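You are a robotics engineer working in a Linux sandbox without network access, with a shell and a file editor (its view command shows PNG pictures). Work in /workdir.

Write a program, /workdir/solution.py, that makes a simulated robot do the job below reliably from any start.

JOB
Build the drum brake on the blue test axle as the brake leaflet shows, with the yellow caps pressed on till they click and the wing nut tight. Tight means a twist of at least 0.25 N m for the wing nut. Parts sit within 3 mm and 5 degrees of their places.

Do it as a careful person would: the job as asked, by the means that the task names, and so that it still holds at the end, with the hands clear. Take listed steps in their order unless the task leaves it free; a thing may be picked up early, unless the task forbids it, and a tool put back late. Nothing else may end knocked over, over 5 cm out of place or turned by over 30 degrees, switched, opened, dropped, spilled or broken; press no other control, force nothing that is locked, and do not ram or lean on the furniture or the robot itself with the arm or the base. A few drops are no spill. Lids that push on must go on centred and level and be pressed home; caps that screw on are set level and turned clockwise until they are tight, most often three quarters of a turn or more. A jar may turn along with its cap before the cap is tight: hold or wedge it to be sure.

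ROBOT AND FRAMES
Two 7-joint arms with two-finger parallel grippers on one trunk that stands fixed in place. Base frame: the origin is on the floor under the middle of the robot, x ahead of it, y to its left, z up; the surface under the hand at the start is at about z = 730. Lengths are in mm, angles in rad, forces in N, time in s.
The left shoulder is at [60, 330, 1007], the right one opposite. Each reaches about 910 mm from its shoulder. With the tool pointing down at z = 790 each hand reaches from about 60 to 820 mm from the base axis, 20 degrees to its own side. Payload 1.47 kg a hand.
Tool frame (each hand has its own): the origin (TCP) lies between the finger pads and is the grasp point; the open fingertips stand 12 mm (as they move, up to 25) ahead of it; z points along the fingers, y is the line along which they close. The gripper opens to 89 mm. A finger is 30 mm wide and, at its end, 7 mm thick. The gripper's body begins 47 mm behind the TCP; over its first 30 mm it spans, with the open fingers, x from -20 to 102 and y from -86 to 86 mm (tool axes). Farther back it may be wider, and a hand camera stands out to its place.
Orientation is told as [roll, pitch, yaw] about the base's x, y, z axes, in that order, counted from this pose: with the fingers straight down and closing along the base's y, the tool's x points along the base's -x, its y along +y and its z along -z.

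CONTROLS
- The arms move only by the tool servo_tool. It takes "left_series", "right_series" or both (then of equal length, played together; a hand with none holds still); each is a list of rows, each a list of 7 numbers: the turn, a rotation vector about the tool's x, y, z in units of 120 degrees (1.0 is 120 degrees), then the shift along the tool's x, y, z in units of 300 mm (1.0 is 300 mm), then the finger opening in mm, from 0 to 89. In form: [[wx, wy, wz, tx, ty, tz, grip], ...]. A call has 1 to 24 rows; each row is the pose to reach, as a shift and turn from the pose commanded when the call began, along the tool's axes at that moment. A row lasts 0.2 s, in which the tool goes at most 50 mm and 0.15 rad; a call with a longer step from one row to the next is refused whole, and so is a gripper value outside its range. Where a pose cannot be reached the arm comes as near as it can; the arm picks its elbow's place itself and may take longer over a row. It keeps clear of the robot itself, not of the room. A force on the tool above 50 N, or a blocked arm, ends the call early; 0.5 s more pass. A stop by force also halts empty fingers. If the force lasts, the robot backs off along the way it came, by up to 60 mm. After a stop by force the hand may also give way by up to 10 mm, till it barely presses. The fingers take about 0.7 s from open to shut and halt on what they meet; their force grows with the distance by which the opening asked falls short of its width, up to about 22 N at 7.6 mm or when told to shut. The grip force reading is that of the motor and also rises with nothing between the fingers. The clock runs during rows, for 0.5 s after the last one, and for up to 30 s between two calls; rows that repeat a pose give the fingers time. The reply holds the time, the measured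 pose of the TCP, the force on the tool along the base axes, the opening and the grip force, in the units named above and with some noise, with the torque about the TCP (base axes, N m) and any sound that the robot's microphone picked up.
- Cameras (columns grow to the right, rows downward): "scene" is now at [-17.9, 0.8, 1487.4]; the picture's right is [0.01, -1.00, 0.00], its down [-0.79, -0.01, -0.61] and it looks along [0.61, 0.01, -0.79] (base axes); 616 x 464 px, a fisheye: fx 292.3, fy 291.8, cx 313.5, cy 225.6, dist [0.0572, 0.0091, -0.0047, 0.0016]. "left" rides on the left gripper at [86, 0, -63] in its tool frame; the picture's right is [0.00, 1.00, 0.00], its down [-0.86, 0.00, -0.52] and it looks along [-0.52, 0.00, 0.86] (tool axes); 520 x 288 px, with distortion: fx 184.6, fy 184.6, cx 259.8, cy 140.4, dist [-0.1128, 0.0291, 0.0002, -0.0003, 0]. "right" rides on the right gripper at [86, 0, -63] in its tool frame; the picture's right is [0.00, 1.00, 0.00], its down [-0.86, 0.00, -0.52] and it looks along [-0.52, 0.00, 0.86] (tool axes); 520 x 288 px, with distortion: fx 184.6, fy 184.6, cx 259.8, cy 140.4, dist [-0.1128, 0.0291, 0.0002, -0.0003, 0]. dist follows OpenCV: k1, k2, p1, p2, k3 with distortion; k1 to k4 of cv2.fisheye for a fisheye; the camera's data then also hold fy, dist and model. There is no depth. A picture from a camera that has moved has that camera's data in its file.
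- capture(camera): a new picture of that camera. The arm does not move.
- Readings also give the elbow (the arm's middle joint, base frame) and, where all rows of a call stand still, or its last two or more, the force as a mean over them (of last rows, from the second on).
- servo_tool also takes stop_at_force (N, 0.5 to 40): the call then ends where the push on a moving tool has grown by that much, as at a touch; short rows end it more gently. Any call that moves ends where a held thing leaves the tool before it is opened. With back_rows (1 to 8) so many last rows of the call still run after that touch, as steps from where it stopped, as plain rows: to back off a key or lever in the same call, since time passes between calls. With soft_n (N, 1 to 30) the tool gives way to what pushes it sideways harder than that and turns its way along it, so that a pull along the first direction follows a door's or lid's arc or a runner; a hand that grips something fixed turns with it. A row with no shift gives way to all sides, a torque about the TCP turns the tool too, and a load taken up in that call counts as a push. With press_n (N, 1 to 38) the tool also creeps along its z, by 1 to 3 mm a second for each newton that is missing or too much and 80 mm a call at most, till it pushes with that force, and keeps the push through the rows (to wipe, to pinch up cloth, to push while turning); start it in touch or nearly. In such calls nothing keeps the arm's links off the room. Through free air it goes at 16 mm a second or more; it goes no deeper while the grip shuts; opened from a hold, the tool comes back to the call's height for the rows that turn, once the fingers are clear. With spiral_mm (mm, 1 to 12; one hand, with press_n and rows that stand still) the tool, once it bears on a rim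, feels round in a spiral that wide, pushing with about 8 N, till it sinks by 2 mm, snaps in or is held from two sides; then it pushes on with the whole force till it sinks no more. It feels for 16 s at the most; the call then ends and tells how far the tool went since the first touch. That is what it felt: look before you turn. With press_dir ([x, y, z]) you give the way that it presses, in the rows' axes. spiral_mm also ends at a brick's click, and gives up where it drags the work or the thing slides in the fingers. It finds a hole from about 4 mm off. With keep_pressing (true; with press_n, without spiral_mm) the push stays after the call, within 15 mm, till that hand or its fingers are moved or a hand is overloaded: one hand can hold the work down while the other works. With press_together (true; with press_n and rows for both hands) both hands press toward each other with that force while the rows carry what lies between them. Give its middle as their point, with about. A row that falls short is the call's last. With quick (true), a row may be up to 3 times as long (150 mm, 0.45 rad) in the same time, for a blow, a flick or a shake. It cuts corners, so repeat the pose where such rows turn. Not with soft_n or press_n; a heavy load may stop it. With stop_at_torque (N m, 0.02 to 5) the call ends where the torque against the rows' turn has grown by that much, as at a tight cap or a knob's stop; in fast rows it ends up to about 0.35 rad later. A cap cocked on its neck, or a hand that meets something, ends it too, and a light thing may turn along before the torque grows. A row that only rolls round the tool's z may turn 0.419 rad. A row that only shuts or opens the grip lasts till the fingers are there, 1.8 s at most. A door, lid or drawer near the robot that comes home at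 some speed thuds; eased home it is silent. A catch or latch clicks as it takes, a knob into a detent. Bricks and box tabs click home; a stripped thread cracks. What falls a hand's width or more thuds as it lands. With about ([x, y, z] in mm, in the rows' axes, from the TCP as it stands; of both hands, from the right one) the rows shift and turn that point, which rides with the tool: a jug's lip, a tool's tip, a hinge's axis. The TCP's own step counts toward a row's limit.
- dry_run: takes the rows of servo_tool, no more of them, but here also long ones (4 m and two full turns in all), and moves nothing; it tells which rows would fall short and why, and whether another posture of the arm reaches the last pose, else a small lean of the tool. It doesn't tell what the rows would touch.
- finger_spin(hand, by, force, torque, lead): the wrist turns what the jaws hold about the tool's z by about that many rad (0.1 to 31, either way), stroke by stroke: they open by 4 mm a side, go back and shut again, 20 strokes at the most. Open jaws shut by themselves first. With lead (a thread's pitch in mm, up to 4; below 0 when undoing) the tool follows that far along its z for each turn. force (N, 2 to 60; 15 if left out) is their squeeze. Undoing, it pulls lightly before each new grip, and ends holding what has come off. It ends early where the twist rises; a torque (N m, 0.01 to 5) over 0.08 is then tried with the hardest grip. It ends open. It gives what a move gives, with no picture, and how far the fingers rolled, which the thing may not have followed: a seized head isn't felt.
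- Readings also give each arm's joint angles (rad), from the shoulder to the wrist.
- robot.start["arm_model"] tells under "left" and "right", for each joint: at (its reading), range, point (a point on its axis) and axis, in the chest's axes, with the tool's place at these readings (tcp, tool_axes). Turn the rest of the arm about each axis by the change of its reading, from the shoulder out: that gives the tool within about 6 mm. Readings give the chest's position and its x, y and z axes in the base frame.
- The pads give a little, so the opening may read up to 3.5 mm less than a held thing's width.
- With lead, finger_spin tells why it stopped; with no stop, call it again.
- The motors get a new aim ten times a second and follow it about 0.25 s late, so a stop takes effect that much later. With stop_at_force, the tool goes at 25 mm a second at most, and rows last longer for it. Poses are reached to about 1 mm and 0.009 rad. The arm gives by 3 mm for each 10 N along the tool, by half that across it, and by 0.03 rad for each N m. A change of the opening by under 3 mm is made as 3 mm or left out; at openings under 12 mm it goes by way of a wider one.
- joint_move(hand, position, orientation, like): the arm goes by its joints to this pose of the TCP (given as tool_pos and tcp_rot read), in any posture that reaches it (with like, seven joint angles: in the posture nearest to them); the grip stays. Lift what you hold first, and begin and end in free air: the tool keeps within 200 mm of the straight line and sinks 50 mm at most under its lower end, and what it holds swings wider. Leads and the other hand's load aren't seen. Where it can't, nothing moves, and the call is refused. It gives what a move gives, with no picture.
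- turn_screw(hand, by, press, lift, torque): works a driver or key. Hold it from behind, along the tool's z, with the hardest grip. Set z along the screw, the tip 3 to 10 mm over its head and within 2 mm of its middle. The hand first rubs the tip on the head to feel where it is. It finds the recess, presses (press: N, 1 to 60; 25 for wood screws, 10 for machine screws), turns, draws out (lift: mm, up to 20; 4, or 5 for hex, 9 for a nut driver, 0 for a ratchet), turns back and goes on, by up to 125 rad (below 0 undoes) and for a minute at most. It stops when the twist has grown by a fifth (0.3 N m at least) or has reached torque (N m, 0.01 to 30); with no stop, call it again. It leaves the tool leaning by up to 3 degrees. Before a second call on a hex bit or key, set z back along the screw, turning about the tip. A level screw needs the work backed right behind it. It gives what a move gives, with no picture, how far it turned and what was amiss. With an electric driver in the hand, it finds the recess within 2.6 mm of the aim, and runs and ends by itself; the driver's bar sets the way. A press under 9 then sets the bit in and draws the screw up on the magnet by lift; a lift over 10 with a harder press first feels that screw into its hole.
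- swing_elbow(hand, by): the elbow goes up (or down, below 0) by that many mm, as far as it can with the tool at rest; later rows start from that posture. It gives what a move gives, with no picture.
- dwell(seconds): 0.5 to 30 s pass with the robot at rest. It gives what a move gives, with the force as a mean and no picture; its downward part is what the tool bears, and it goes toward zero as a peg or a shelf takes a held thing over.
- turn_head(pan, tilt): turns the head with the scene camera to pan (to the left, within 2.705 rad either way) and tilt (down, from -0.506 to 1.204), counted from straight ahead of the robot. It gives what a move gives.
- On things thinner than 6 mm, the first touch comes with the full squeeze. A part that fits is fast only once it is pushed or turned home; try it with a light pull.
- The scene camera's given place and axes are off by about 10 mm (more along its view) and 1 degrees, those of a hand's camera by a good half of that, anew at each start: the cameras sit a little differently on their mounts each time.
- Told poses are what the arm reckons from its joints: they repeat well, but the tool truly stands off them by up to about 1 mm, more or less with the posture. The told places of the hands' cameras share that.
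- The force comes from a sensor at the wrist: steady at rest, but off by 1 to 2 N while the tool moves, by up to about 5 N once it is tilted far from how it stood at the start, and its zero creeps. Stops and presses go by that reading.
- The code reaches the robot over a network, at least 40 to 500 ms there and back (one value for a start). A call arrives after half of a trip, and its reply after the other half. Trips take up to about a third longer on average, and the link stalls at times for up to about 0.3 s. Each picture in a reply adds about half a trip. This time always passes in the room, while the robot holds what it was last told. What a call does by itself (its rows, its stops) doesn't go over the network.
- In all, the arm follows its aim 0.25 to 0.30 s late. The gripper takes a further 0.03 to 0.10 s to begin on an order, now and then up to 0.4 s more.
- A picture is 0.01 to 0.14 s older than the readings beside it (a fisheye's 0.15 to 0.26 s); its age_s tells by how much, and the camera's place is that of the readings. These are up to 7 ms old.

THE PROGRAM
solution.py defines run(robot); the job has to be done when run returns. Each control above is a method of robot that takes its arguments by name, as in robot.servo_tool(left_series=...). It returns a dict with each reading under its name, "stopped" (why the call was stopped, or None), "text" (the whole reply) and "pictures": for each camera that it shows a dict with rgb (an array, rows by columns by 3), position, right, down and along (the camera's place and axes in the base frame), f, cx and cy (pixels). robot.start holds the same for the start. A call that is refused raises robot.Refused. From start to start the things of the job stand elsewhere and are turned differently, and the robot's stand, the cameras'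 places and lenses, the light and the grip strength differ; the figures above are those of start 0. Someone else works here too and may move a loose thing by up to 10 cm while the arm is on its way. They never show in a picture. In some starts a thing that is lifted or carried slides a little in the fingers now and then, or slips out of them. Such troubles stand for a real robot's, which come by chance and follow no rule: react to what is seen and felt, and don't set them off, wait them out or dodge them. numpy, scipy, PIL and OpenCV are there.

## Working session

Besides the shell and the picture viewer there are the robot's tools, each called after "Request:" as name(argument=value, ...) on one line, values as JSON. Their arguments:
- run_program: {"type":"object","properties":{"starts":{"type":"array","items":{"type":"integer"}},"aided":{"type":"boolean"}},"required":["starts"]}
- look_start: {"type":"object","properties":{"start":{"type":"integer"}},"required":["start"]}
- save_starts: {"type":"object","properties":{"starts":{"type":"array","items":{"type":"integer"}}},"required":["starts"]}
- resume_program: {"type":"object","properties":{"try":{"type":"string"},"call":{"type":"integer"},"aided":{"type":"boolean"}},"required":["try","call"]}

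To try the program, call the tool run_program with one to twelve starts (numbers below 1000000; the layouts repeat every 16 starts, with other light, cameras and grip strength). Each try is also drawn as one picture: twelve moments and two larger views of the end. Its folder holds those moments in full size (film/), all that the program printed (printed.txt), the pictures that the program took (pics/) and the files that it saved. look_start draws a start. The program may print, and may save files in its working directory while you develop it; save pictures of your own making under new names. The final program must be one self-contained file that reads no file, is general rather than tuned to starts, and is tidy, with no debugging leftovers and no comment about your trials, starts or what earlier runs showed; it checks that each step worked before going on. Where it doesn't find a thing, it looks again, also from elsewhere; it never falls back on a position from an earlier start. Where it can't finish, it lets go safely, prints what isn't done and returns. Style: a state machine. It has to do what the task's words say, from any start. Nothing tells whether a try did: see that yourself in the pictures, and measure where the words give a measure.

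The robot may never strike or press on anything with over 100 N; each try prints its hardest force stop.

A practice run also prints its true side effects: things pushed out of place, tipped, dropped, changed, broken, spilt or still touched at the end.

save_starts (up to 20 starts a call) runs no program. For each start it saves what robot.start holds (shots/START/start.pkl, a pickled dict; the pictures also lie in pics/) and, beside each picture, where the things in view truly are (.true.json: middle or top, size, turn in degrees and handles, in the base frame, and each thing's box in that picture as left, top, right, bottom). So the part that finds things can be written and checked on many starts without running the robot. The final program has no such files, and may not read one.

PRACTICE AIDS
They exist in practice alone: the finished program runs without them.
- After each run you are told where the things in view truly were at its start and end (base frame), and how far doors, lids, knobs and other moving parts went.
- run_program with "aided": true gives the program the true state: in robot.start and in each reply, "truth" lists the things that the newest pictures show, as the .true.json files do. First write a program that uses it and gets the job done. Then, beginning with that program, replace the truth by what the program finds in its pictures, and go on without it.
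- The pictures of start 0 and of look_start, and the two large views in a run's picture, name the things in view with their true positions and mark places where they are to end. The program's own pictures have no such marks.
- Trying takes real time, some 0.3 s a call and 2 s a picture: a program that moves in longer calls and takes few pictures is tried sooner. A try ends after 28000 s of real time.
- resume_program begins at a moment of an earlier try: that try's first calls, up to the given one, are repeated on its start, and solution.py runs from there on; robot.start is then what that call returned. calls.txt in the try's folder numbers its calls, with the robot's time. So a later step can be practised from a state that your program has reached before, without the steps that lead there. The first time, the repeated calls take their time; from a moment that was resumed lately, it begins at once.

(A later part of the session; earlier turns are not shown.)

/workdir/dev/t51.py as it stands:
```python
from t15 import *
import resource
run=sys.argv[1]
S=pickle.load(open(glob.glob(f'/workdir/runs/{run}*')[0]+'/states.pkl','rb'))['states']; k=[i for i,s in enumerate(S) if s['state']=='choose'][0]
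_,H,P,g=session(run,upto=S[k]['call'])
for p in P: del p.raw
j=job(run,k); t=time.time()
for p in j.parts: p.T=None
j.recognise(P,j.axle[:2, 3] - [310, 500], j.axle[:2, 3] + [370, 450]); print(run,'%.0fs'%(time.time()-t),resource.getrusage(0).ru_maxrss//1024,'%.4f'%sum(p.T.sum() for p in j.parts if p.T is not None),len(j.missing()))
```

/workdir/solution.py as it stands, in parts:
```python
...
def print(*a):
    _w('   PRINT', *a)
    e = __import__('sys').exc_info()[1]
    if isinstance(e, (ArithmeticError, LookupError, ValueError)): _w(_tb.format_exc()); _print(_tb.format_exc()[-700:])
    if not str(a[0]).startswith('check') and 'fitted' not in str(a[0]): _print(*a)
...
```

Request:
run_program(starts=[440,441,442,443,444,445,446,447])

```text
start 440: the program ran to its end; ended at 1574 s after 1152 calls; force stops 0; side effects: none; picture: runs/047_start440/film.png
truly, at the start (base frame, mm): backing plate middle [460.0, 139.0, 749.0], turned -145.0 degrees; brake cam middle [549.0, -266.0, 750.0], turned -7.0 degrees; leading shoe middle [440.0, -378.0, 741.0], turned 142.0 degrees; trailing shoe middle [441.0, -197.0, 741.0], turned 135.0 degrees; return spring middle [670.0, -57.0, 735.0], turned -90.0 degrees; return spring middle [682.0, -273.0, 745.0], turned -139.0 degrees; link plate middle [624.0, -266.0, 749.0], turned -87.0 degrees; axle sleeve middle [690.0, -373.0, 754.0], turned 76.0 degrees; brake drum middle [647.0, 145.0, 756.0], turned 97.0 degrees; axle washer middle [620.0, -203.0, 749.0], turned -87.0 degrees; pin cap middle [447.0, -103.0, 736.0], turned 45.0 degrees; pin cap middle [537.0, -69.0, 744.0], turned 114.0 degrees; wing nut middle [446.0, -42.0, 742.0], turned 7.0 degrees; brake parts board middle [625.0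, -291.0, 747.0], turned -87.0 degrees; red tape gun middle [543.0, 392.0, 759.0], turned 5.0 degrees
truly, at the end (base frame, mm): backing plate middle [560.0, -61.0, 779.0], turned -90.0 degrees; brake cam middle [518.0, -50.0, 767.0], turned -89.0 degrees; leading shoe middle [561.0, -79.0, 776.0], turned -90.0 degrees; trailing shoe middle [561.0, -21.0, 776.0], turned -89.0 degrees; return spring middle [537.0, -51.0, 780.0], turned -90.0 degrees; return spring middle [582.0, -50.0, 780.0], turned -90.0 degrees; link plate middle [601.0, -50.0, 788.0], turned -90.0 degrees; axle sleeve middle [560.0, -50.0, 790.0], turned 105.0 degrees; brake drum middle [560.0, -50.0, 796.0], turned 54.0 degrees; axle washer middle [560.0, -50.0, 823.0], turned -72.0 degrees; pin cap middle [602.0, -37.0, 796.0], turned 46.0 degrees; pin cap middle [602.0, -63.0, 796.0], turned 98.0 degrees; wing nut middle [560.0, -50.0, 837.0], turned -151.0 degrees; brown carton back bottom flap middle [431.0, 620.0, 741.0], turned to 0.0 degrees (shut 90.0, open 0.0); red tape gun middle [543.0, 392.0, 759.0], turned 5.0 degrees; brown carton back wall middle [520.0, 620.0, 741.0], turned to 178.0 degrees (shut 90.0, open 0.0)
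truly, parts that move: brown carton right bottom flap turns from 90 (shut) to 0 (open) degrees: -0 at the start, -0 to -0 on the way, -0 at the end; brown carton back bottom flap turns from 90 (shut) to 0 (open) degrees: 0 at the start, 0 to 0 on the way, 0 at the end; brown carton right wall turns from 90 (shut) to 0 (open) degrees: 2 at the start, 2 to 2 on the way, 2 at the end; brown carton right top flap turns from 90 (shut) to 0 (open) degrees: -0 at the start, -0 to -0 on the way, -0 at the end; brown carton back wall turns from 90 (shut) to 0 (open) degrees: 178 at the start, 178 to 178 on the way, 178 at the end; light switch rocker turns from -7 (shut) to 7 (open) degrees: 7 at the start, 7 to 7 on the way, 7 at the end; brown carton back top flap turns from 90 (shut) to 0 (open) degrees: 0 at the start, 0 to 0 on the way, 0 at the end
wing nut tightened to 0.56 N m
left 0 rss 504 cpu 119 real 2595 00:12

start 441: the program ran to its end; ended at 2215 s after 1428 calls; force stops 0; side effects: none; picture: runs/047_start441/film.png
truly, at the start (base frame, mm): backing plate middle [517.0, 316.0, 749.0], turned -93.0 degrees; brake cam middle [770.0, -172.0, 752.0], turned -143.0 degrees; leading shoe middle [481.0, -109.0, 741.0], turned 69.0 degrees; trailing shoe middle [484.0, 192.0, 741.0], turned -94.0 degrees; return spring middle [588.0, -168.0, 745.0], turned -101.0 degrees; return spring middle [579.0, 82.0, 743.0], turned -97.0 degrees; link plate middle [648.0, -97.0, 749.0], turned -89.0 degrees; axle sleeve middle [716.0, 113.0, 744.0], turned -23.0 degrees; brake drum middle [697.0, 369.0, 756.0], turned -97.0 degrees; axle washer middle [646.0, -34.0, 749.0], turned -89.0 degrees; pin cap middle [753.0, 53.0, 736.0], turned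 108.0 degrees; pin cap middle [697.0, 39.0, 736.0], turned -116.0 degrees; wing nut middle [465.0, -20.0, 742.0], turned 47.0 degrees; brake parts board middle [648.0, -122.0, 747.0], turned -89.0 degrees
truly, at the end (base frame, mm): backing plate middle [610.0, 89.0, 779.0], turned -90.0 degrees; brake cam middle [568.0, 101.0, 767.0], turned -90.0 degrees; leading shoe middle [610.0, 72.0, 776.0], turned -91.0 degrees; trailing shoe middle [611.0, 130.0, 776.0], turned -91.0 degrees; return spring middle [632.0, 100.0, 780.0], turned -91.0 degrees; return spring middle [588.0, 102.0, 780.0], turned -91.0 degrees; link plate middle [651.0, 100.0, 788.0], turned -90.0 degrees; brake drum middle [610.0, 100.0, 796.0], turned -90.0 degrees; axle washer middle [610.0, 100.0, 823.0], turned -75.0 degrees; pin cap middle [652.0, 113.0, 796.0], turned 64.0 degrees; pin cap middle [652.0, 87.0, 796.0], turned -116.0 degrees; wing nut middle [610.0, 100.0, 837.0], turned -130.0 degrees; red tape gun middle [594.0, 542.0, 759.0], turned 5.0 degrees
truly, parts that move: brown carton right bottom flap turns from 90 (shut) to 0 (open) degrees: -0 at the start, -0 to -0 on the way, -0 at the end; brown carton back bottom flap turns from 90 (shut) to 0 (open) degrees: 0 at the start, 0 to 0 on the way, 0 at the end; brown carton right wall turns from 90 (shut) to 0 (open) degrees: 2 at the start, 2 to 2 on the way, 2 at the end; brown carton back wall turns from 90 (shut) to 0 (open) degrees: 178 at the start, 178 to 178 on the way, 178 at the end; brown carton right top flap turns from 90 (shut) to 0 (open) degrees: -0 at the start, -0 to -0 on the way, -0 at the end; light switch rocker turns from -7 (shut) to 7 (open) degrees: 7 at the start, 7 to 7 on the way, 7 at the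 end; brown carton back top flap turns from 90 (shut) to 0 (open) degrees: 0 at the start, 0 to 0 on the way, 0 at the end
the trailing shoe slipped out
the trailing shoe slipped out
the sleeve slipped out
wing nut tightened to 0.54 N m
left 0 rss 521 cpu 172 real 3158 00:22

start 442: the program ran to its end; ended at 2087 s after 1328 calls; force stops 0; side effects: none; picture: runs/047_start442/film.png
truly, at the start (base frame, mm): backing plate middle [465.0, 197.0, 749.0], turned 82.0 degrees; brake cam middle [586.0, 98.0, 740.0], turned -38.0 degrees; leading shoe middle [404.0, 27.0, 741.0], turned -30.0 degrees; trailing shoe middle [407.0, -252.0, 741.0], turned 178.0 degrees; return spring middle [409.0, -123.0, 735.0], turned 142.0 degrees; return spring middle [491.0, -110.0, 735.0], turned 122.0 degrees; link plate middle [610.0, -210.0, 749.0], turned -90.0 degrees; axle sleeve middle [670.0, -95.0, 741.0], turned 1.0 degrees; brake drum middle [641.0, 158.0, 756.0], turned -178.0 degrees; axle washer middle [610.0, -147.0, 749.0], turned -90.0 degrees; pin cap middle [637.0, -72.0, 736.0], turned -153.0 degrees; pin cap middle [708.0, 68.0, 736.0], turned -101.0 degrees; wing nut middle [482.0, -334.0, 742.0], turned 170.0 degrees; brake parts board middle [610.0, -235.0, 747.0], turned -90.0 degrees
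truly, at the end (base frame, mm): backing plate middle [560.0, -10.0, 779.0], turned -91.0 degrees; brake cam middle [519.0, 0.0, 767.0], turned 89.0 degrees; leading shoe middle [561.0, -29.0, 776.0], turned -90.0 degrees; trailing shoe middle [561.0, 29.0, 776.0], turned -90.0 degrees; return spring middle [582.0, 0.0, 780.0], turned 89.0 degrees; return spring middle [539.0, 0.0, 780.0], turned 89.0 degrees; link plate middle [602.0, 0.0, 788.0], turned -90.0 degrees; axle sleeve middle [560.0, 0.0, 790.0], turned 5.0 degrees; brake drum middle [561.0, 0.0, 796.0], turned -162.0 degrees; axle washer middle [560.0, 0.0, 823.0], turned -75.0 degrees; pin cap middle [602.0, -13.0, 796.0], turned -156.0 degrees; pin cap middle [602.0, 13.0, 796.0], turned -116.0 degrees; wing nut middle [560.0, 0.0, 837.0], turned -84.0 degrees; red tape gun middle [543.0, 442.0, 759.0], turned 5.0 degrees; brown carton back bottom flap middle [431.0, 670.0, 741.0], turned to 0.0 degrees (shut 90.0, open 0.0); brown carton back wall middle [520.0, 670.0, 741.0], turned to 178.0 degrees (shut 90.0, open 0.0)
truly, parts that move: brown carton right bottom flap turns from 90 (shut) to 0 (open) degrees: -0 at the start, -0 to -0 on the way, -0 at the end; brown carton back bottom flap turns from 90 (shut) to 0 (open) degrees: 0 at the start, 0 to 0 on the way, 0 at the end; brown carton right wall turns from 90 (shut) to 0 (open) degrees: 2 at the start, 2 to 2 on the way, 2 at the end; brown carton back wall turns from 90 (shut) to 0 (open) degrees: 178 at the start, 178 to 178 on the way, 178 at the end; brown carton right top flap turns from 90 (shut) to 0 (open) degrees: -0 at the start, -0 to -0 on the way, -0 at the end
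pick: the fingers stopped at 2.0 mm
pick: the fingers stopped at 33.5 mm
the spring slipped out
drop_on: the spring has shifted in the fingers
wing nut tightened to 0.53 N m
left 0 rss 520 cpu 162 real 3042 00:20

start 443: the program ran to its end; ended at 2277 s after 1377 calls; force stops 0; side effects: none; picture: runs/047_start443/film.png
truly, at the start (base frame, mm): backing plate middle [407.0, 333.0, 749.0], turned -111.0 degrees; brake cam middle [650.0, 175.0, 752.0], turned -176.0 degrees; leading shoe middle [318.0, -231.0, 741.0], turned 170.0 degrees; trailing shoe middle [397.0, 149.0, 741.0], turned -30.0 degrees; return spring middle [557.0, 108.0, 743.0], turned -141.0 degrees; return spring middle [374.0, 27.0, 735.0], turned 44.0 degrees; link plate middle [516.0, -128.0, 749.0], turned -94.0 degrees; axle sleeve middle [441.0, -8.0, 744.0], turned 94.0 degrees; brake drum middle [620.0, 281.0, 756.0], turned 3.0 degrees; axle washer middle [521.0, -65.0, 749.0], turned -94.0 degrees; pin cap middle [590.0, -241.0, 746.0], turned -157.0 degrees; pin cap middle [383.0, -255.0, 736.0], turned 142.0 degrees; wing nut middle [343.0, -109.0, 742.0], turned 157.0 degrees; brake parts board middle [514.0, -153.0, 747.0], turned -94.0 degrees; red tape gun middle [493.0, 542.0, 759.0], turned 5.0 degrees
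truly, at the end (base frame, mm): backing plate middle [510.0, 89.0, 779.0], turned -90.0 degrees; brake cam middle [468.0, 101.0, 767.0], turned 89.0 degrees; leading shoe middle [511.0, 71.0, 776.0], turned -90.0 degrees; trailing shoe middle [511.0, 129.0, 776.0], turned -90.0 degrees; return spring middle [488.0, 100.0, 780.0], turned -90.0 degrees; return spring middle [532.0, 100.0, 780.0], turned 90.0 degrees; link plate middle [551.0, 100.0, 788.0], turned -90.0 degrees; brake drum middle [511.0, 100.0, 796.0], turned -18.0 degrees; axle washer middle [510.0, 100.0, 823.0], turned -78.0 degrees; pin cap middle [552.0, 87.0, 796.0], turned -128.0 degrees; pin cap middle [552.0, 113.0, 796.0], turned 174.0 degrees; wing nut middle [510.0, 100.0, 837.0], turned -66.0 degrees; red tape gun middle [493.0, 542.0, 759.0], turned 5.0 degrees; brown carton back bottom flap middle [381.0, 770.0, 741.0], turned to 0.0 degrees (shut 90.0, open 0.0)
truly, parts that move: brown carton right bottom flap turns from 90 (shut) to 0 (open) degrees: -0 at the start, -0 to -0 on the way, -0 at the end; brown carton back bottom flap turns from 90 (shut) to 0 (open) degrees: 0 at the start, 0 to 0 on the way, 0 at the end; brown carton back wall turns from 90 (shut) to 0 (open) degrees: 178 at the start, 178 to 178 on the way, 178 at the end; brown carton right wall turns from 90 (shut) to 0 (open) degrees: 2 at the start, 2 to 2 on the way, 2 at the end; brown carton right top flap turns from 90 (shut) to 0 (open) degrees: -0 at the start, -0 to -0 on the way, -0 at the end; light switch rocker turns from -7 (shut) to 7 (open) degrees: 7 at the start, 7 to 7 on the way, 7 at the end; brown carton back top flap turns from 90 (shut) to 0 (open) degrees: 0 at the start, 0 to 0 on the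 way, 0 at the end
the plate slipped out
the leading shoe slipped out
pick: the fingers stopped at 0.0 mm
wing nut tightened to 0.54 N m
left 0 rss 507 cpu 180 real 3282 00:23

start 444: the program ran to its end; ended at 1486 s after 1040 calls; force stops 0; side effects: none; picture: runs/047_start444/film.png
truly, at the start (base frame, mm): backing plate middle [433.0, 225.0, 749.0], turned -107.0 degrees; brake cam middle [721.0, 27.0, 752.0], turned 93.0 degrees; leading shoe middle [452.0, -343.0, 741.0], turned -131.0 degrees; trailing shoe middle [471.0, -204.0, 741.0], turned 29.0 degrees; return spring middle [429.0, -67.0, 735.0], turned -130.0 degrees; return spring middle [549.0, -196.0, 745.0], turned 102.0 degrees; link plate middle [630.0, -196.0, 749.0], turned -85.0 degrees; axle sleeve middle [397.0, 17.0, 744.0], turned -64.0 degrees; brake drum middle [609.0, 170.0, 756.0], turned 86.0 degrees; axle washer middle [624.0, -134.0, 749.0], turned -85.0 degrees; pin cap middle [563.0, -374.0, 736.0], turned 45.0 degrees; pin cap middle [666.0, -24.0, 736.0], turned 115.0 degrees; wing nut middle [573.0, -47.0, 750.0], turned -57.0 degrees; brake parts board middle [632.0, -221.0, 747.0], turned -85.0 degrees
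truly, at the end (base frame, mm): backing plate middle [560.0, -11.0, 779.0], turned -89.0 degrees; brake cam middle [517.0, -1.0, 767.0], turned 90.0 degrees; leading shoe middle [561.0, -29.0, 776.0], turned -89.0 degrees; trailing shoe middle [560.0, 29.0, 776.0], turned -89.0 degrees; return spring middle [538.0, 0.0, 780.0], turned -89.0 degrees; return spring middle [582.0, 1.0, 780.0], turned 91.0 degrees; link plate middle [601.0, 0.0, 788.0], turned -89.0 degrees; axle sleeve middle [560.0, 0.0, 790.0], turned -72.0 degrees; brake drum middle [560.0, 0.0, 796.0], turned 53.0 degrees; axle washer middle [560.0, 1.0, 823.0], turned -71.0 degrees; pin cap middle [601.0, 14.0, 796.0], turned 75.0 degrees; pin cap middle [602.0, -12.0, 796.0], turned 118.0 degrees; wing nut middle [560.0, 0.0, 837.0], turned 37.0 degrees; red tape gun middle [543.0, 442.0, 759.0], turned 5.0 degrees; brown carton back bottom flap middle [431.0, 670.0, 741.0], turned to 0.0 degrees (shut 90.0, open 0.0); brown carton back wall middle [520.0, 670.0, 741.0], turned to 178.0 degrees (shut 90.0, open 0.0)
truly, parts that move: brown carton right bottom flap turns from 90 (shut) to 0 (open) degrees: -0 at the start, -0 to -0 on the way, -0 at the end; brown carton back bottom flap turns from 90 (shut) to 0 (open) degrees: 0 at the start, 0 to 0 on the way, 0 at the end; brown carton right wall turns from 90 (shut) to 0 (open) degrees: 2 at the start, 2 to 2 on the way, 2 at the end; brown carton back wall turns from 90 (shut) to 0 (open) degrees: 178 at the start, 178 to 178 on the way, 178 at the end; brown carton right top flap turns from 90 (shut) to 0 (open) degrees: -0 at the start, -0 to -0 on the way, -0 at the end; brown carton back top flap turns from 90 (shut) to 0 (open) degrees: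 0 at the start, 0 to 0 on the way, 0 at the end
wing nut tightened to 0.47 N m
left 0 rss 504 cpu 104 real 2371 00:09

start 445: the program ran to its end; ended at 1671 s after 1220 calls; force stops 0; side effects: none; picture: runs/047_start445/film.png
truly, at the start (base frame, mm): backing plate middle [364.0, 216.0, 749.0], turned 51.0 degrees; brake cam middle [482.0, -289.0, 762.0], turned -92.0 degrees; leading shoe middle [346.0, -290.0, 741.0], turned 80.0 degrees; trailing shoe middle [315.0, -18.0, 741.0], turned -26.0 degrees; return spring middle [583.0, -311.0, 745.0], turned 49.0 degrees; return spring middle [609.0, -226.0, 740.0], turned 119.0 degrees; link plate middle [510.0, -210.0, 749.0], turned -90.0 degrees; axle sleeve middle [422.0, -359.0, 744.0], turned 63.0 degrees; brake drum middle [562.0, 150.0, 756.0], turned 95.0 degrees; axle washer middle [510.0, -147.0, 749.0], turned -90.0 degrees; pin cap middle [472.0, -242.0, 746.0], turned 2.0 degrees; pin cap middle [464.0, -50.0, 744.0], turned 112.0 degrees; wing nut middle [335.0, -159.0, 742.0], turned -100.0 degrees; brake parts board middle [510.0, -235.0, 747.0], turned -90.0 degrees; brake leaflet middle [752.0, -31.0, 863.0], turned -91.0 degrees; red tape gun middle [443.0, 442.0, 759.0], turned 5.0 degrees
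truly, at the end (base frame, mm): backing plate middle [459.0, -11.0, 779.0], turned -90.0 degrees; brake cam middle [418.0, 0.0, 767.0], turned -90.0 degrees; leading shoe middle [461.0, -29.0, 776.0], turned -90.0 degrees; trailing shoe middle [460.0, 29.0, 776.0], turned -90.0 degrees; return spring middle [482.0, 1.0, 780.0], turned 90.0 degrees; return spring middle [438.0, 0.0, 780.0], turned 90.0 degrees; link plate middle [501.0, 1.0, 788.0], turned -90.0 degrees; axle sleeve middle [460.0, 0.0, 790.0], turned 108.0 degrees; brake drum middle [460.0, 0.0, 796.0], turned 55.0 degrees; axle washer middle [461.0, 0.0, 823.0], turned -82.0 degrees; pin cap middle [501.0, 13.0, 796.0], turned 30.0 degrees; pin cap middle [501.0, -13.0, 796.0], turned 165.0 degrees; wing nut middle [460.0, 0.0, 837.0], turned 110.0 degrees; red tape gun middle [443.0, 442.0, 759.0], turned 5.0 degrees; brown carton back bottom flap middle [331.0, 670.0, 741.0], turned to 0.0 degrees (shut 90.0, open 0.0); brown carton back wall middle [420.0, 670.0, 741.0], turned to 178.0 degrees (shut 90.0, open 0.0)
truly, parts that move: brown carton right bottom flap turns from 90 (shut) to 0 (open) degrees: -0 at the start, -0 to -0 on the way, -0 at the end; brown carton back bottom flap turns from 90 (shut) to 0 (open) degrees: 0 at the start, 0 to 0 on the way, 0 at the end; brown carton back wall turns from 90 (shut) to 0 (open) degrees: 178 at the start, 178 to 178 on the way, 178 at the end; brown carton right wall turns from 90 (shut) to 0 (open) degrees: 2 at the start, 2 to 2 on the way, 2 at the end; brown carton right top flap turns from 90 (shut) to 0 (open) degrees: -0 at the start, -0 to -0 on the way, -0 at the end; brown carton back top flap turns from 90 (shut) to 0 (open) degrees: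 0 at the start, 0 to 0 on the way, 0 at the end
wing nut tightened to 0.54 N m
left 0 rss 505 cpu 120 real 2812 00:15

start 446: the program ran to its end; ended at 2226 s after 1390 calls; force stops 0; side effects: none; picture: runs/047_start446/film.png
truly, at the start (base frame, mm): backing plate middle [351.0, 277.0, 749.0], turned -11.0 degrees; brake cam middle [319.0, 106.0, 752.0], turned 113.0 degrees; leading shoe middle [315.0, -201.0, 741.0], turned 7.0 degrees; trailing shoe middle [333.0, -18.0, 741.0], turned -180.0 degrees; return spring middle [512.0, 97.0, 743.0], turned 102.0 degrees; return spring middle [470.0, -272.0, 735.0], turned 16.0 degrees; link plate middle [510.0, -110.0, 749.0], turned -90.0 degrees; axle sleeve middle [617.0, -50.0, 744.0], turned 164.0 degrees; brake drum middle [543.0, 316.0, 756.0], turned 62.0 degrees; axle washer middle [510.0, -47.0, 749.0], turned -90.0 degrees; pin cap middle [336.0, 65.0, 736.0], turned 116.0 degrees; pin cap middle [385.0, -48.0, 736.0], turned -124.0 degrees; wing nut middle [570.0, -242.0, 752.0], turned -141.0 degrees; brake parts board middle [510.0, -135.0, 747.0], turned -90.0 degrees; brake leaflet middle [788.0, 84.0, 863.0], turned -102.0 degrees
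truly, at the end (base frame, mm): backing plate middle [460.0, 89.0, 779.0], turned -90.0 degrees; brake cam middle [418.0, 101.0, 767.0], turned 90.0 degrees; leading shoe middle [461.0, 71.0, 776.0], turned -91.0 degrees; trailing shoe middle [461.0, 129.0, 776.0], turned -90.0 degrees; return spring middle [438.0, 100.0, 780.0], turned 90.0 degrees; return spring middle [482.0, 100.0, 780.0], turned 90.0 degrees; link plate middle [501.0, 100.0, 788.0], turned -90.0 degrees; axle sleeve middle [460.0, 100.0, 790.0], turned 179.0 degrees; brake drum middle [460.0, 100.0, 796.0], turned 57.0 degrees; axle washer middle [459.0, 101.0, 823.0], turned -75.0 degrees; pin cap middle [502.0, 87.0, 796.0], turned 131.0 degrees; pin cap middle [502.0, 113.0, 796.0], turned -95.0 degrees; wing nut middle [460.0, 100.0, 837.0], turned -71.0 degrees; red tape gun middle [443.0, 542.0, 759.0], turned 5.0 degrees; brown carton back bottom flap middle [331.0, 770.0, 741.0], turned to 0.0 degrees (shut 90.0, open 0.0)
truly, parts that move: brown carton right bottom flap turns from 90 (shut) to 0 (open) degrees: -0 at the start, -0 to -0 on the way, -0 at the end; brown carton right wall turns from 90 (shut) to 0 (open) degrees: 2 at the start, 2 to 2 on the way, 2 at the end; brown carton back bottom flap turns from 90 (shut) to 0 (open) degrees: 0 at the start, 0 to 0 on the way, 0 at the end; brown carton back wall turns from 90 (shut) to 0 (open) degrees: 178 at the start, 178 to 178 on the way, 178 at the end; brown carton right top flap turns from 90 (shut) to 0 (open) degrees: -0 at the start, -0 to -0 on the way, -0 at the end; light switch rocker turns from -7 (shut) to 7 (open) degrees: 7 at the start, 7 to 7 on the way, 7 at the end
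the trailing shoe slipped out
wing nut tightened to 0.68 N m
left 0 rss 518 cpu 187 real 3311 00:23

start 447: the program ran to its end; ended at 2036 s after 1137 calls; force stops 0; side effects: none; picture: runs/047_start447/film.png
truly, at the start (base frame, mm): backing plate middle [386.0, 223.0, 749.0], turned -170.0 degrees; brake cam middle [442.0, -56.0, 752.0], turned -51.0 degrees; leading shoe middle [353.0, -286.0, 741.0], turned 16.0 degrees; trailing shoe middle [373.0, 28.0, 741.0], turned -113.0 degrees; return spring middle [575.0, -97.0, 741.0], turned -178.0 degrees; return spring middle [398.0, -404.0, 735.0], turned -178.0 degrees; link plate middle [560.0, -260.0, 749.0], turned -90.0 degrees; axle sleeve middle [529.0, -18.0, 752.0], turned 135.0 degrees; brake drum middle [591.0, 208.0, 756.0], turned -8.0 degrees; axle washer middle [560.0, -197.0, 749.0], turned -90.0 degrees; pin cap middle [654.0, -94.0, 736.0], turned -31.0 degrees; pin cap middle [389.0, -89.0, 736.0], turned 116.0 degrees; wing nut middle [408.0, -161.0, 742.0], turned 3.0 degrees; brake parts board middle [560.0, -285.0, 747.0], turned -90.0 degrees; red tape gun middle [493.0, 392.0, 759.0], turned 5.0 degrees
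truly, at the end (base frame, mm): backing plate middle [509.0, -61.0, 779.0], turned -90.0 degrees; brake cam middle [467.0, -50.0, 767.0], turned -89.0 degrees; leading shoe middle [511.0, -79.0, 776.0], turned -90.0 degrees; trailing shoe middle [511.0, -21.0, 776.0], turned -89.0 degrees; return spring middle [488.0, -51.0, 780.0], turned 91.0 degrees; return spring middle [532.0, -50.0, 780.0], turned -89.0 degrees; link plate middle [551.0, -50.0, 788.0], turned -90.0 degrees; axle sleeve middle [510.0, -50.0, 790.0], turned 120.0 degrees; brake drum middle [510.0, -49.0, 796.0], turned -18.0 degrees; axle washer middle [510.0, -50.0, 823.0], turned -75.0 degrees; pin cap middle [551.0, -37.0, 796.0], turned -17.0 degrees; pin cap middle [551.0, -63.0, 796.0], turned 105.0 degrees; wing nut middle [510.0, -50.0, 837.0], turned 93.0 degrees; brown carton right bottom flap middle [385.0, 585.0, 734.0], turned to -0.0 degrees (shut 90.0, open 0.0); red tape gun middle [493.0, 392.0, 759.0], turned 5.0 degrees; brown carton back bottom flap middle [381.0, 620.0, 741.0], turned to 0.0 degrees (shut 90.0, open 0.0)
truly, parts that move: brown carton right bottom flap turns from 90 (shut) to 0 (open) degrees: -0 at the start, -0 to -0 on the way, -0 at the end; brown carton back bottom flap turns from 90 (shut) to 0 (open) degrees: 0 at the start, 0 to 0 on the way, 0 at the end; brown carton back wall turns from 90 (shut) to 0 (open) degrees: 178 at the start, 178 to 178 on the way, 178 at the end; brown carton right wall turns from 90 (shut) to 0 (open) degrees: 2 at the start, 2 to 2 on the way, 2 at the end; brown carton right top flap turns from 90 (shut) to 0 (open) degrees: -0 at the start, -0 to -0 on the way, -0 at the end; brown carton back top flap turns from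 90 (shut) to 0 (open) degrees: 0 at the start, 0 to 0 on the way, 0 at the end
wing nut tightened to 0.65 N m
left 0 rss 521 cpu 119 real 3005 00:18
```

```bash
cd /workdir/runs; for d in 047_*; do echo -n "$d: "; grep -o "^[A-Z_]* #" $d/trace.txt | sort | uniq -c | awk '$2!="CHOOSE" && $2!="EXTRACT" && $2!="FINISH" && $2!="FIND_BASE"&& $2!="SURVEY" && $2!="CLOSE_SHOES" {printf "%s=%s ", tolower($2), $1}'; echo; done; grep -A1 -h "^CHECK.*sleeve" 047_start44[13]/trace.txt; grep -h "crack" 04[4-7]_*/trace.txt | head -3
cd /workdir/dev; cat p[0-9][0-9]_*.py > ../solution.py; python3 lint.py; wc ../solution.py; awk 'length>120' ../solution.py | wc -l; grep -n -i "open(\|pickle\|truth\|debug\|start [0-9]\|trial\|earlier\|import " ../solution.py; grep -n "#" ../solution.py | grep -v "\-\-\-\-" | cut -c1-140; grep -n "print(" ../solution.py | cut -c1-130; cd /workdir; timeout 100 python3 -c "import solution; print('ok')"; rm -rf __pycache__
```

```text
047_start440: check=13 decide=16 drop_on=2 fasten=1 insert=13 inspect=29 measure_seat=14 pick=16 press=2 set_down=2 turn_in_place=1 
047_start441: audit=3 check=13 decide=22 drop_on=2 fasten=1 insert=16 inspect=35 lose=3 measure_seat=19 pick=22 press=2 search=3 set_down=3 turn_in_place=3 
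047_start442: audit=1 check=13 decide=21 drop_on=3 fasten=1 insert=14 inspect=34 lose=1 make_room=1 measure_seat=15 pick=20 press=2 recover=3 search=1 set_down=3 turn_in_place=1 
047_start443: audit=3 check=13 decide=18 drop_on=2 fasten=1 insert=16 inspect=33 lose=2 measure_seat=17 pick=18 press=2 recover=1 search=4 set_down=1 
047_start444: check=13 decide=14 drop_on=2 fasten=1 insert=13 inspect=27 measure_seat=13 pick=14 press=2 set_down=1 
047_start445: check=13 decide=17 drop_on=2 fasten=1 insert=13 inspect=31 measure_seat=15 pick=17 press=2 search=1 set_down=2 turn_in_place=2 
047_start446: audit=2 check=13 decide=21 drop_on=2 fasten=1 insert=14 inspect=34 lose=1 make_room=1 measure_seat=16 pick=20 press=2 search=1 set_down=4 turn_in_place=2 
047_start447: audit=2 check=13 decide=16 drop_on=2 fasten=1 insert=13 inspect=29 measure_seat=13 pick=16 press=2 set_down=3 
CHECK #1052 t1622 cpu144 sleeve 
     off [-0.37  0.51 -0.96 -0.    0.    1.3 ]
--
CHECK #1053 t1710 cpu156 sleeve 
     off [-0.3  -0.75 -0.97  0.    0.    1.07]
unused: []
local limbs ['step', 'eye']
local tones ['layer']
  2552  15721 130517 ../solution.py
0
7:import copy
8:import math
9:from collections import Counter, namedtuple
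10:from contextlib import suppress
11:from functools import cache, cached_property
12:from itertools import product
14:import cv2
15:import numpy as np
16:from scipy import ndimage
17:from scipy.spatial import cKDTree
18:from scipy.spatial.transform import Rotation
953:            real &= self.open(apply(T, points), 5)
961:    def open(self, points, slack):
997:        lengths = lengths * (self.open(apply(T, points), 6) & self.valid[v, u] & fresh)
999:        areas = areas * (self.open(apply(T, spots), 6) & self.valid[v, u])
1057:                shown = (clues.open(points[near], 3) & picture.lookup(clues.valid, pixels))[:, None]
1106:        shape, trials = kind.shape, []
1123:                        trials.append((scores[k].max(), T))
1124:        trials, chosen = sorted(trials, key=lambda trial: -trial[0]), []
1125:        for score, T in trials:
1126:            if (len(chosen) < 3 and score > 0.7 * max(trials[0][0], 1)
21:# Geometry.  A pose is a 4 x 4 matrix; lengths are in mm, angles in rad.
86:# Solids.  A shape knows its outline from any eye point and what hides it.
89:# How each material shows, as a mix of streaks in (redder, bluer) than the table:
90:# start, end, width, then brightness, its spread and the streak's share.
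329:# The things of the job.  The axle's frame has its origin at the foot of the
330:# axle, x toward the torque pin and y toward the anchor pins.
477:# The steps of the leaflet.  seat: where the part goes in the axle's frame; catches: the heights above
478:# that at which it may catch on a pin; fall: from how high it may be let go; lean: how far the tool may lean.
497:# The gripper, as boxes in the tool's frame.
530:# Pictures and model fitting.
749:# Finding the blue base, which also serves to calibrate the hands' cameras.
815:# The table top, and finding parts on it.
1159:# One arm with its gripper and camera.
1248:    # What the arm can reach.
1284:    # Moves.
1486:# Choosing a grasp that works both where a part lies and where it is to go.
1492:WOUND_BACK = rad(272)  # The wrist's angle from which it has the travel to screw the nut down.
1707:# The job, as a state machine: each state is a method that returns the next.
1758:    # What is known of the room.
1845:    # Looking.
1945:    # The states.
1750:                print(f'{state.__name__}: {snag}')
2035:        print('taking back:', ', '.join(part.name for part in self.done[first:]))
2482:                    print(f'wing nut tightened to {hand.wrench[2]:.2f} N m')
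2494:        print(f'{part.name} fitted')
2503:        print(f'the {hand.load.name} slipped out')
2540:        print('not done:', ', '.join(step.name for step in STEPS[len(self.done):]))
okgrep: warning: stray \ before -
grep: warning: stray \ before -
grep: warning: stray \ before -
```

```bash
cd /workdir/dev; sed -i 's/self\.open(/self.exposed(/g; s/clues\.open(/clues.exposed(/; s/def open(/def exposed(/; s/\btrials\b/guesses/g; s/lambda trial: -trial\[0\]/lambda guess: -guess[0]/' p40_find.py; grep -n "\.open\b\|trial" p[0-9][0-9]_*.py; diff bak_047/p40_find.py p40_find.py | grep "^>"; python3 lint.py; cat p[0-9][0-9]_*.py > ../solution.py; awk 'length>120' ../solution.py | wc -l; timeout 250 python3 t51.py 044_start425; mkdir -p final_1; cp p[0-9][0-9]_*.py ../solution.py final_1/; md5sum ../solution.py
```

```text
>             real &= self.exposed(apply(T, points), 5)
>     def exposed(self, points, slack):
>         lengths = lengths * (self.exposed(apply(T, points), 6) & self.valid[v, u] & fresh)
>         areas = areas * (self.exposed(apply(T, spots), 6) & self.valid[v, u])
>                 shown = (clues.exposed(points[near], 3) & picture.lookup(clues.valid, pixels))[:, None]
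>         shape, guesses = kind.shape, []
>                         guesses.append((scores[k].max(), T))
>         guesses, chosen = sorted(guesses, key=lambda guess: -guess[0]), []
>         for score, T in guesses:
>             if (len(chosen) < 3 and score > 0.7 * max(guesses[0][0], 1)
unused: []
local limbs ['step', 'eye']
local tones ['layer']
0
044_start425 64s 539 18157.3780 0
8cb3064895c3276403fd1abb6dc9f302  ../solution.py
```

Request:
run_program(starts=[500,501,502,503,504])

```text
start 500: the program ran to its end; ended at 1502 s after 1087 calls; force stops 0; side effects: none; picture: runs/048_start500/film.png
truly, at the start (base frame, mm): backing plate middle [447.0, 206.0, 749.0], turned 129.0 degrees; brake cam middle [725.0, -264.0, 762.0], turned 96.0 degrees; leading shoe middle [440.0, -258.0, 741.0], turned 1.0 degrees; trailing shoe middle [475.0, -110.0, 741.0], turned -117.0 degrees; return spring middle [732.0, 74.0, 735.0], turned -2.0 degrees; return spring middle [641.0, -286.0, 745.0], turned -26.0 degrees; link plate middle [660.0, -210.0, 749.0], turned -90.0 degrees; axle sleeve middle [780.0, -295.0, 744.0], turned 173.0 degrees; brake drum middle [682.0, 245.0, 756.0], turned -118.0 degrees; axle washer middle [660.0, -147.0, 749.0], turned -90.0 degrees; pin cap middle [535.0, -370.0, 736.0], turned -33.0 degrees; pin cap middle [519.0, -250.0, 736.0], turned 124.0 degrees; wing nut middle [866.0, -242.0, 742.0], turned -71.0 degrees; brake parts board middle [660.0, -235.0, 747.0], turned -90.0 degrees
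truly, at the end (base frame, mm): backing plate middle [610.0, -11.0, 779.0], turned -90.0 degrees; brake cam middle [568.0, 1.0, 767.0], turned 90.0 degrees; leading shoe middle [611.0, -29.0, 776.0], turned -91.0 degrees; trailing shoe middle [611.0, 29.0, 776.0], turned -90.0 degrees; return spring middle [589.0, 0.0, 780.0], turned -90.0 degrees; return spring middle [631.0, 0.0, 780.0], turned -90.0 degrees; link plate middle [651.0, 0.0, 788.0], turned -90.0 degrees; axle sleeve middle [610.0, 0.0, 790.0], turned -156.0 degrees; brake drum middle [610.0, 0.0, 796.0], turned -162.0 degrees; axle washer middle [610.0, 0.0, 823.0], turned -76.0 degrees; pin cap middle [652.0, 13.0, 796.0], turned -3.0 degrees; pin cap middle [652.0, -13.0, 796.0], turned 138.0 degrees; wing nut middle [610.0, 0.0, 837.0], turned 96.0 degrees; brown carton right bottom flap middle [485.0, 635.0, 734.0], turned to -0.0 degrees (shut 90.0, open 0.0); brown carton back bottom flap middle [481.0, 670.0, 741.0], turned to 0.0 degrees (shut 90.0, open 0.0); red tape gun middle [593.0, 442.0, 759.0], turned 5.0 degrees
truly, parts that move: brown carton right bottom flap turns from 90 (shut) to 0 (open) degrees: -0 at the start, -0 to -0 on the way, -0 at the end; brown carton back bottom flap turns from 90 (shut) to 0 (open) degrees: 0 at the start, 0 to 0 on the way, 0 at the end; brown carton right wall turns from 90 (shut) to 0 (open) degrees: 2 at the start, 2 to 2 on the way, 2 at the end; brown carton right top flap turns from 90 (shut) to 0 (open) degrees: -0 at the start, -0 to -0 on the way, -0 at the end; light switch rocker turns from -7 (shut) to 7 (open) degrees: 7 at the start, 7 to 7 on the way, 7 at the end; brown carton back top flap turns from 90 (shut) to 0 (open) degrees: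 0 at the start, 0 to 0 on the way, 0 at the end
plate fitted
cam fitted
leading shoe fitted
trailing shoe fitted
spring fitted
spring fitted
link fitted
cap fitted
cap fitted
sleeve fitted
drum fitted
washer fitted
wing nut tightened to 0.49 N m
nut fitted

start 501: the program ran to its end; ended at 1999 s after 1350 calls; force stops 0; side effects: none; picture: runs/048_start501/film.png
truly, at the start (base frame, mm): backing plate middle [370.0, 152.0, 749.0], turned 10.0 degrees; brake cam middle [689.0, -394.0, 752.0], turned 136.0 degrees; leading shoe middle [337.0, -366.0, 741.0], turned 99.0 degrees; trailing shoe middle [373.0, -113.0, 741.0], turned 156.0 degrees; return spring middle [301.0, -175.0, 735.0], turned -87.0 degrees; return spring middle [478.0, -79.0, 743.0], turned 9.0 degrees; link plate middle [513.0, -275.0, 749.0], turned -92.0 degrees; axle sleeve middle [497.0, 27.0, 744.0], turned 101.0 degrees; brake drum middle [541.0, 123.0, 756.0], turned -91.0 degrees; axle washer middle [515.0, -212.0, 749.0], turned -92.0 degrees; pin cap middle [613.0, -55.0, 736.0], turned 118.0 degrees; pin cap middle [310.0, -269.0, 736.0], turned -162.0 degrees; wing nut middle [621.0, -130.0, 742.0], turned 70.0 degrees; brake parts board middle [512.0, -300.0, 747.0], turned -92.0 degrees
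truly, at the end (base frame, mm): backing plate middle [510.0, -61.0, 779.0], turned -90.0 degrees; brake cam middle [468.0, -50.0, 767.0], turned 90.0 degrees; leading shoe middle [511.0, -79.0, 776.0], turned -90.0 degrees; trailing shoe middle [511.0, -20.0, 776.0], turned -90.0 degrees; return spring middle [532.0, -49.0, 780.0], turned -90.0 degrees; return spring middle [488.0, -49.0, 780.0], turned -90.0 degrees; axle sleeve middle [510.0, -50.0, 790.0], turned 80.0 degrees; brake drum middle [510.0, -50.0, 796.0], turned -94.0 degrees; axle washer middle [510.0, -50.0, 823.0], turned -87.0 degrees; pin cap middle [552.0, -37.0, 796.0], turned -147.0 degrees; wing nut middle [510.0, -50.0, 837.0], turned 98.0 degrees; brown carton right bottom flap middle [385.0, 585.0, 734.0], turned to -0.0 degrees (shut 90.0, open 0.0); red tape gun middle [493.0, 392.0, 759.0], turned 5.0 degrees; brown carton back bottom flap middle [381.0, 620.0, 741.0], turned to 0.0 degrees (shut 90.0, open 0.0); brown carton right wall middle [470.0, 585.0, 734.0], turned to 2.0 degrees (shut 90.0, open 0.0); brown carton back wall middle [470.0, 620.0, 741.0], turned to 178.0 degrees (shut 90.0, open 0.0)
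truly, parts that move: brown carton right bottom flap turns from 90 (shut) to 0 (open) degrees: -0 at the start, -0 to -0 on the way, -0 at the end; brown carton back bottom flap turns from 90 (shut) to 0 (open) degrees: 0 at the start, 0 to 0 on the way, 0 at the end; brown carton back wall turns from 90 (shut) to 0 (open) degrees: 178 at the start, 178 to 178 on the way, 178 at the end; brown carton right wall turns from 90 (shut) to 0 (open) degrees: 2 at the start, 2 to 2 on the way, 2 at the end; brown carton right top flap turns from 90 (shut) to 0 (open) degrees: -0 at the start, -0 to -0 on the way, -0 at the end; brown carton back top flap turns from 90 (shut) to 0 (open) degrees: 0 at the start, 0 to 0 on the way, 0 at the end
plate fitted
cam fitted
the leading shoe slipped out
pick: the fingers met something
leading shoe fitted
trailing shoe fitted
spring fitted
spring fitted
link fitted
cap fitted
cap fitted
sleeve fitted
drum fitted
washer fitted
wing nut tightened to 0.47 N m
nut fitted

start 502: the program ran to its end; ended at 1851 s after 1212 calls; force stops 0; side effects: none; picture: runs/048_start502/film.png
truly, at the start (base frame, mm): backing plate middle [324.0, 310.0, 749.0], turned 101.0 degrees; brake cam middle [487.0, 168.0, 760.0], turned 99.0 degrees; leading shoe middle [332.0, -160.0, 741.0], turned 82.0 degrees; trailing shoe middle [326.0, -63.0, 741.0], turned 60.0 degrees; return spring middle [391.0, 107.0, 740.0], turned 174.0 degrees; return spring middle [315.0, 58.0, 735.0], turned -107.0 degrees; link plate middle [522.0, -51.0, 749.0], turned -91.0 degrees; axle sleeve middle [505.0, 266.0, 744.0], turned 35.0 degrees; brake drum middle [524.0, 368.0, 756.0], turned -179.0 degrees; axle washer middle [524.0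, 12.0, 749.0], turned -91.0 degrees; pin cap middle [578.0, -95.0, 746.0], turned -82.0 degrees; pin cap middle [455.0, -214.0, 736.0], turned 4.0 degrees; wing nut middle [473.0, 103.0, 750.0], turned -99.0 degrees; brake parts board middle [522.0, -76.0, 747.0], turned -91.0 degrees; brake leaflet middle [755.0, 227.0, 863.0], turned -89.0 degrees; red tape gun middle [443.0, 592.0, 759.0], turned 5.0 degrees
truly, at the end (base frame, mm): backing plate middle [460.0, 140.0, 779.0], turned -91.0 degrees; brake cam middle [418.0, 150.0, 767.0], turned 90.0 degrees; leading shoe middle [461.0, 121.0, 776.0], turned -90.0 degrees; trailing shoe middle [462.0, 179.0, 776.0], turned -90.0 degrees; return spring middle [438.0, 150.0, 780.0], turned 90.0 degrees; return spring middle [482.0, 150.0, 780.0], turned -90.0 degrees; link plate middle [502.0, 149.0, 788.0], turned -90.0 degrees; axle sleeve middle [460.0, 150.0, 790.0], turned 18.0 degrees; brake drum middle [459.0, 150.0, 796.0], turned 126.0 degrees; axle washer middle [460.0, 150.0, 823.0], turned -75.0 degrees; pin cap middle [502.0, 137.0, 796.0], turned -65.0 degrees; pin cap middle [502.0, 163.0, 796.0], turned 33.0 degrees; wing nut middle [460.0, 150.0, 837.0], turned -129.0 degrees; red tape gun middle [443.0, 592.0, 759.0], turned 5.0 degrees
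truly, parts that move: brown carton back bottom flap turns from 90 (shut) to 0 (open) degrees: 0 at the start, 0 to 0 on the way, 0 at the end; brown carton back wall turns from 90 (shut) to 0 (open) degrees: 178 at the start, 178 to 178 on the way, 178 at the end; brown carton right bottom flap turns from 90 (shut) to 0 (open) degrees: -0 at the start, -0 to -0 on the way, -0 at the end; brown carton right wall turns from 90 (shut) to 0 (open) degrees: 2 at the start, 2 to 2 on the way, 2 at the end; brown carton right top flap turns from 90 (shut) to 0 (open) degrees: -0 at the start, -0 to -0 on the way, -0 at the end; light switch rocker turns from -7 (shut) to 7 (open) degrees: 7 at the start, 7 to 7 on the way, 7 at the end
plate fitted
cam fitted
leading shoe fitted
trailing shoe fitted
spring fitted
spring fitted
link fitted
cap fitted
cap fitted
sleeve fitted
drum fitted
washer fitted
wing nut tightened to 0.52 N m
nut fitted

start 503: the program ran to its end; ended at 2195 s after 1553 calls; force stops 0; side effects: none; picture: runs/048_start503/film.png
truly, at the start (base frame, mm): backing plate middle [393.0, 234.0, 749.0], turned 82.0 degrees; brake cam middle [595.0, -6.0, 752.0], turned 117.0 degrees; leading shoe middle [365.0, -276.0, 741.0], turned -12.0 degrees; trailing shoe middle [372.0, 8.0, 741.0], turned -165.0 degrees; return spring middle [467.0, -24.0, 743.0], turned 169.0 degrees; return spring middle [451.0, -116.0, 735.0], turned 177.0 degrees; link plate middle [560.0, -210.0, 749.0], turned -90.0 degrees; axle sleeve middle [390.0, -362.0, 744.0], turned -117.0 degrees; brake drum middle [603.0, 227.0, 756.0], turned 64.0 degrees; axle washer middle [560.0, -147.0, 749.0], turned -90.0 degrees; pin cap middle [596.0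, -236.0, 746.0], turned 11.0 degrees; pin cap middle [740.0, -251.0, 736.0], turned 116.0 degrees; wing nut middle [811.0, -285.0, 742.0], turned -150.0 degrees; brake parts board middle [560.0, -235.0, 747.0], turned -90.0 degrees
truly, at the end (base frame, mm): backing plate middle [510.0, -11.0, 779.0], turned -90.0 degrees; brake cam middle [468.0, 0.0, 767.0], turned 90.0 degrees; leading shoe middle [511.0, -29.0, 776.0], turned -90.0 degrees; trailing shoe middle [510.0, 29.0, 776.0], turned -89.0 degrees; return spring middle [488.0, -1.0, 780.0], turned 90.0 degrees; link plate middle [551.0, 1.0, 788.0], turned -90.0 degrees; axle sleeve middle [510.0, 0.0, 790.0], turned -71.0 degrees; brake drum middle [510.0, 1.0, 796.0], turned 54.0 degrees; axle washer middle [510.0, 0.0, 823.0], turned -75.0 degrees; pin cap middle [552.0, -12.0, 796.0], turned 39.0 degrees; pin cap middle [552.0, 14.0, 796.0], turned 145.0 degrees; wing nut middle [510.0, 0.0, 837.0], turned -70.0 degrees; red tape gun middle [493.0, 442.0, 759.0], turned 5.0 degrees; brown carton right bottom flap middle [385.0, 635.0, 734.0], turned to -0.0 degrees (shut 90.0, open 0.0); brown carton back bottom flap middle [381.0, 670.0, 741.0], turned to 0.0 degrees (shut 90.0, open 0.0); brown carton right wall middle [470.0, 635.0, 734.0], turned to 2.0 degrees (shut 90.0, open 0.0)
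truly, parts that move: brown carton right bottom flap turns from 90 (shut) to 0 (open) degrees: -0 at the start, -0 to -0 on the way, -0 at the end; brown carton back bottom flap turns from 90 (shut) to 0 (open) degrees: 0 at the start, 0 to 0 on the way, 0 at the end; brown carton back wall turns from 90 (shut) to 0 (open) degrees: 178 at the start, 178 to 178 on the way, 178 at the end; brown carton right wall turns from 90 (shut) to 0 (open) degrees: 2 at the start, 2 to 2 on the way, 2 at the end; brown carton right top flap turns from 90 (shut) to 0 (open) degrees: -0 at the start, -0 to -0 on the way, -0 at the end; brown carton back top flap turns from 90 (shut) to 0 (open) degrees: 0 at the start, 0 to 0 on the way, 0 at the end
plate fitted
cam fitted
leading shoe fitted
trailing shoe fitted
pick: the fingers stopped at 67.2 mm
spring fitted
drop_on: the spring has shifted in the fingers
drop_on: the spring has shifted in the fingers
spring fitted
link fitted
cap fitted
cap fitted
sleeve fitted
drum fitted
washer fitted
wing nut tightened to 0.59 N m
nut fitted

start 504: the program ran to its end; ended at 1984 s after 1226 calls; force stops 0; side effects: none; picture: runs/048_start504/film.png
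truly, at the start (base frame, mm): backing plate middle [460.0, 139.0, 749.0], turned -145.0 degrees; brake cam middle [549.0, -266.0, 750.0], turned -7.0 degrees; leading shoe middle [440.0, -378.0, 741.0], turned 142.0 degrees; trailing shoe middle [441.0, -197.0, 741.0], turned 135.0 degrees; return spring middle [670.0, -57.0, 735.0], turned -90.0 degrees; return spring middle [682.0, -273.0, 745.0], turned -139.0 degrees; link plate middle [624.0, -266.0, 749.0], turned -87.0 degrees; axle sleeve middle [690.0, -373.0, 754.0], turned 76.0 degrees; brake drum middle [647.0, 145.0, 756.0], turned 97.0 degrees; axle washer middle [620.0, -203.0, 749.0], turned -87.0 degrees; pin cap middle [447.0, -103.0, 736.0], turned 45.0 degrees; pin cap middle [537.0, -69.0, 744.0], turned 114.0 degrees; wing nut middle [446.0, -42.0, 742.0], turned 7.0 degrees; brake parts board middle [625.0, -291.0, 747.0], turned -87.0 degrees; red tape gun middle [543.0, 392.0, 759.0], turned 5.0 degrees
truly, at the end (base frame, mm): backing plate middle [560.0, -61.0, 779.0], turned -90.0 degrees; brake cam middle [517.0, -50.0, 767.0], turned -91.0 degrees; leading shoe middle [561.0, -79.0, 776.0], turned -89.0 degrees; trailing shoe middle [560.0, -20.0, 776.0], turned -89.0 degrees; return spring middle [538.0, -50.0, 780.0], turned -89.0 degrees; return spring middle [581.0, -49.0, 780.0], turned -89.0 degrees; link plate middle [601.0, -50.0, 788.0], turned -89.0 degrees; axle sleeve middle [560.0, -50.0, 790.0], turned 107.0 degrees; brake drum middle [560.0, -50.0, 796.0], turned 54.0 degrees; axle washer middle [560.0, -50.0, 823.0], turned -73.0 degrees; pin cap middle [601.0, -36.0, 796.0], turned 46.0 degrees; pin cap middle [602.0, -62.0, 796.0], turned 100.0 degrees; wing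 nut middle [560.0, -50.0, 837.0], turned -138.0 degrees; brown carton back bottom flap middle [431.0, 620.0, 741.0], turned to 0.0 degrees (shut 90.0, open 0.0); red tape gun middle [543.0, 392.0, 759.0], turned 5.0 degrees; brown carton back wall middle [520.0, 620.0, 741.0], turned to 178.0 degrees (shut 90.0, open 0.0)
truly, parts that move: brown carton right bottom flap turns from 90 (shut) to 0 (open) degrees: -0 at the start, -0 to -0 on the way, -0 at the end; brown carton back bottom flap turns from 90 (shut) to 0 (open) degrees: 0 at the start, 0 to 0 on the way, 0 at the end; brown carton right wall turns from 90 (shut) to 0 (open) degrees: 2 at the start, 2 to 2 on the way, 2 at the end; brown carton right top flap turns from 90 (shut) to 0 (open) degrees: -0 at the start, -0 to -0 on the way, -0 at the end; brown carton back wall turns from 90 (shut) to 0 (open) degrees: 178 at the start, 178 to 178 on the way, 178 at the end; brown carton back top flap turns from 90 (shut) to 0 (open) degrees: 0 at the start, 0 to 0 on the way, 0 at the end
plate fitted
the cam slipped out
cam fitted
leading shoe fitted
trailing shoe fitted
spring fitted
spring fitted
link fitted
cap fitted
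cap fitted
sleeve fitted
drum fitted
washer fitted
wing nut tightened to 0.56 N m
nut fitted
```

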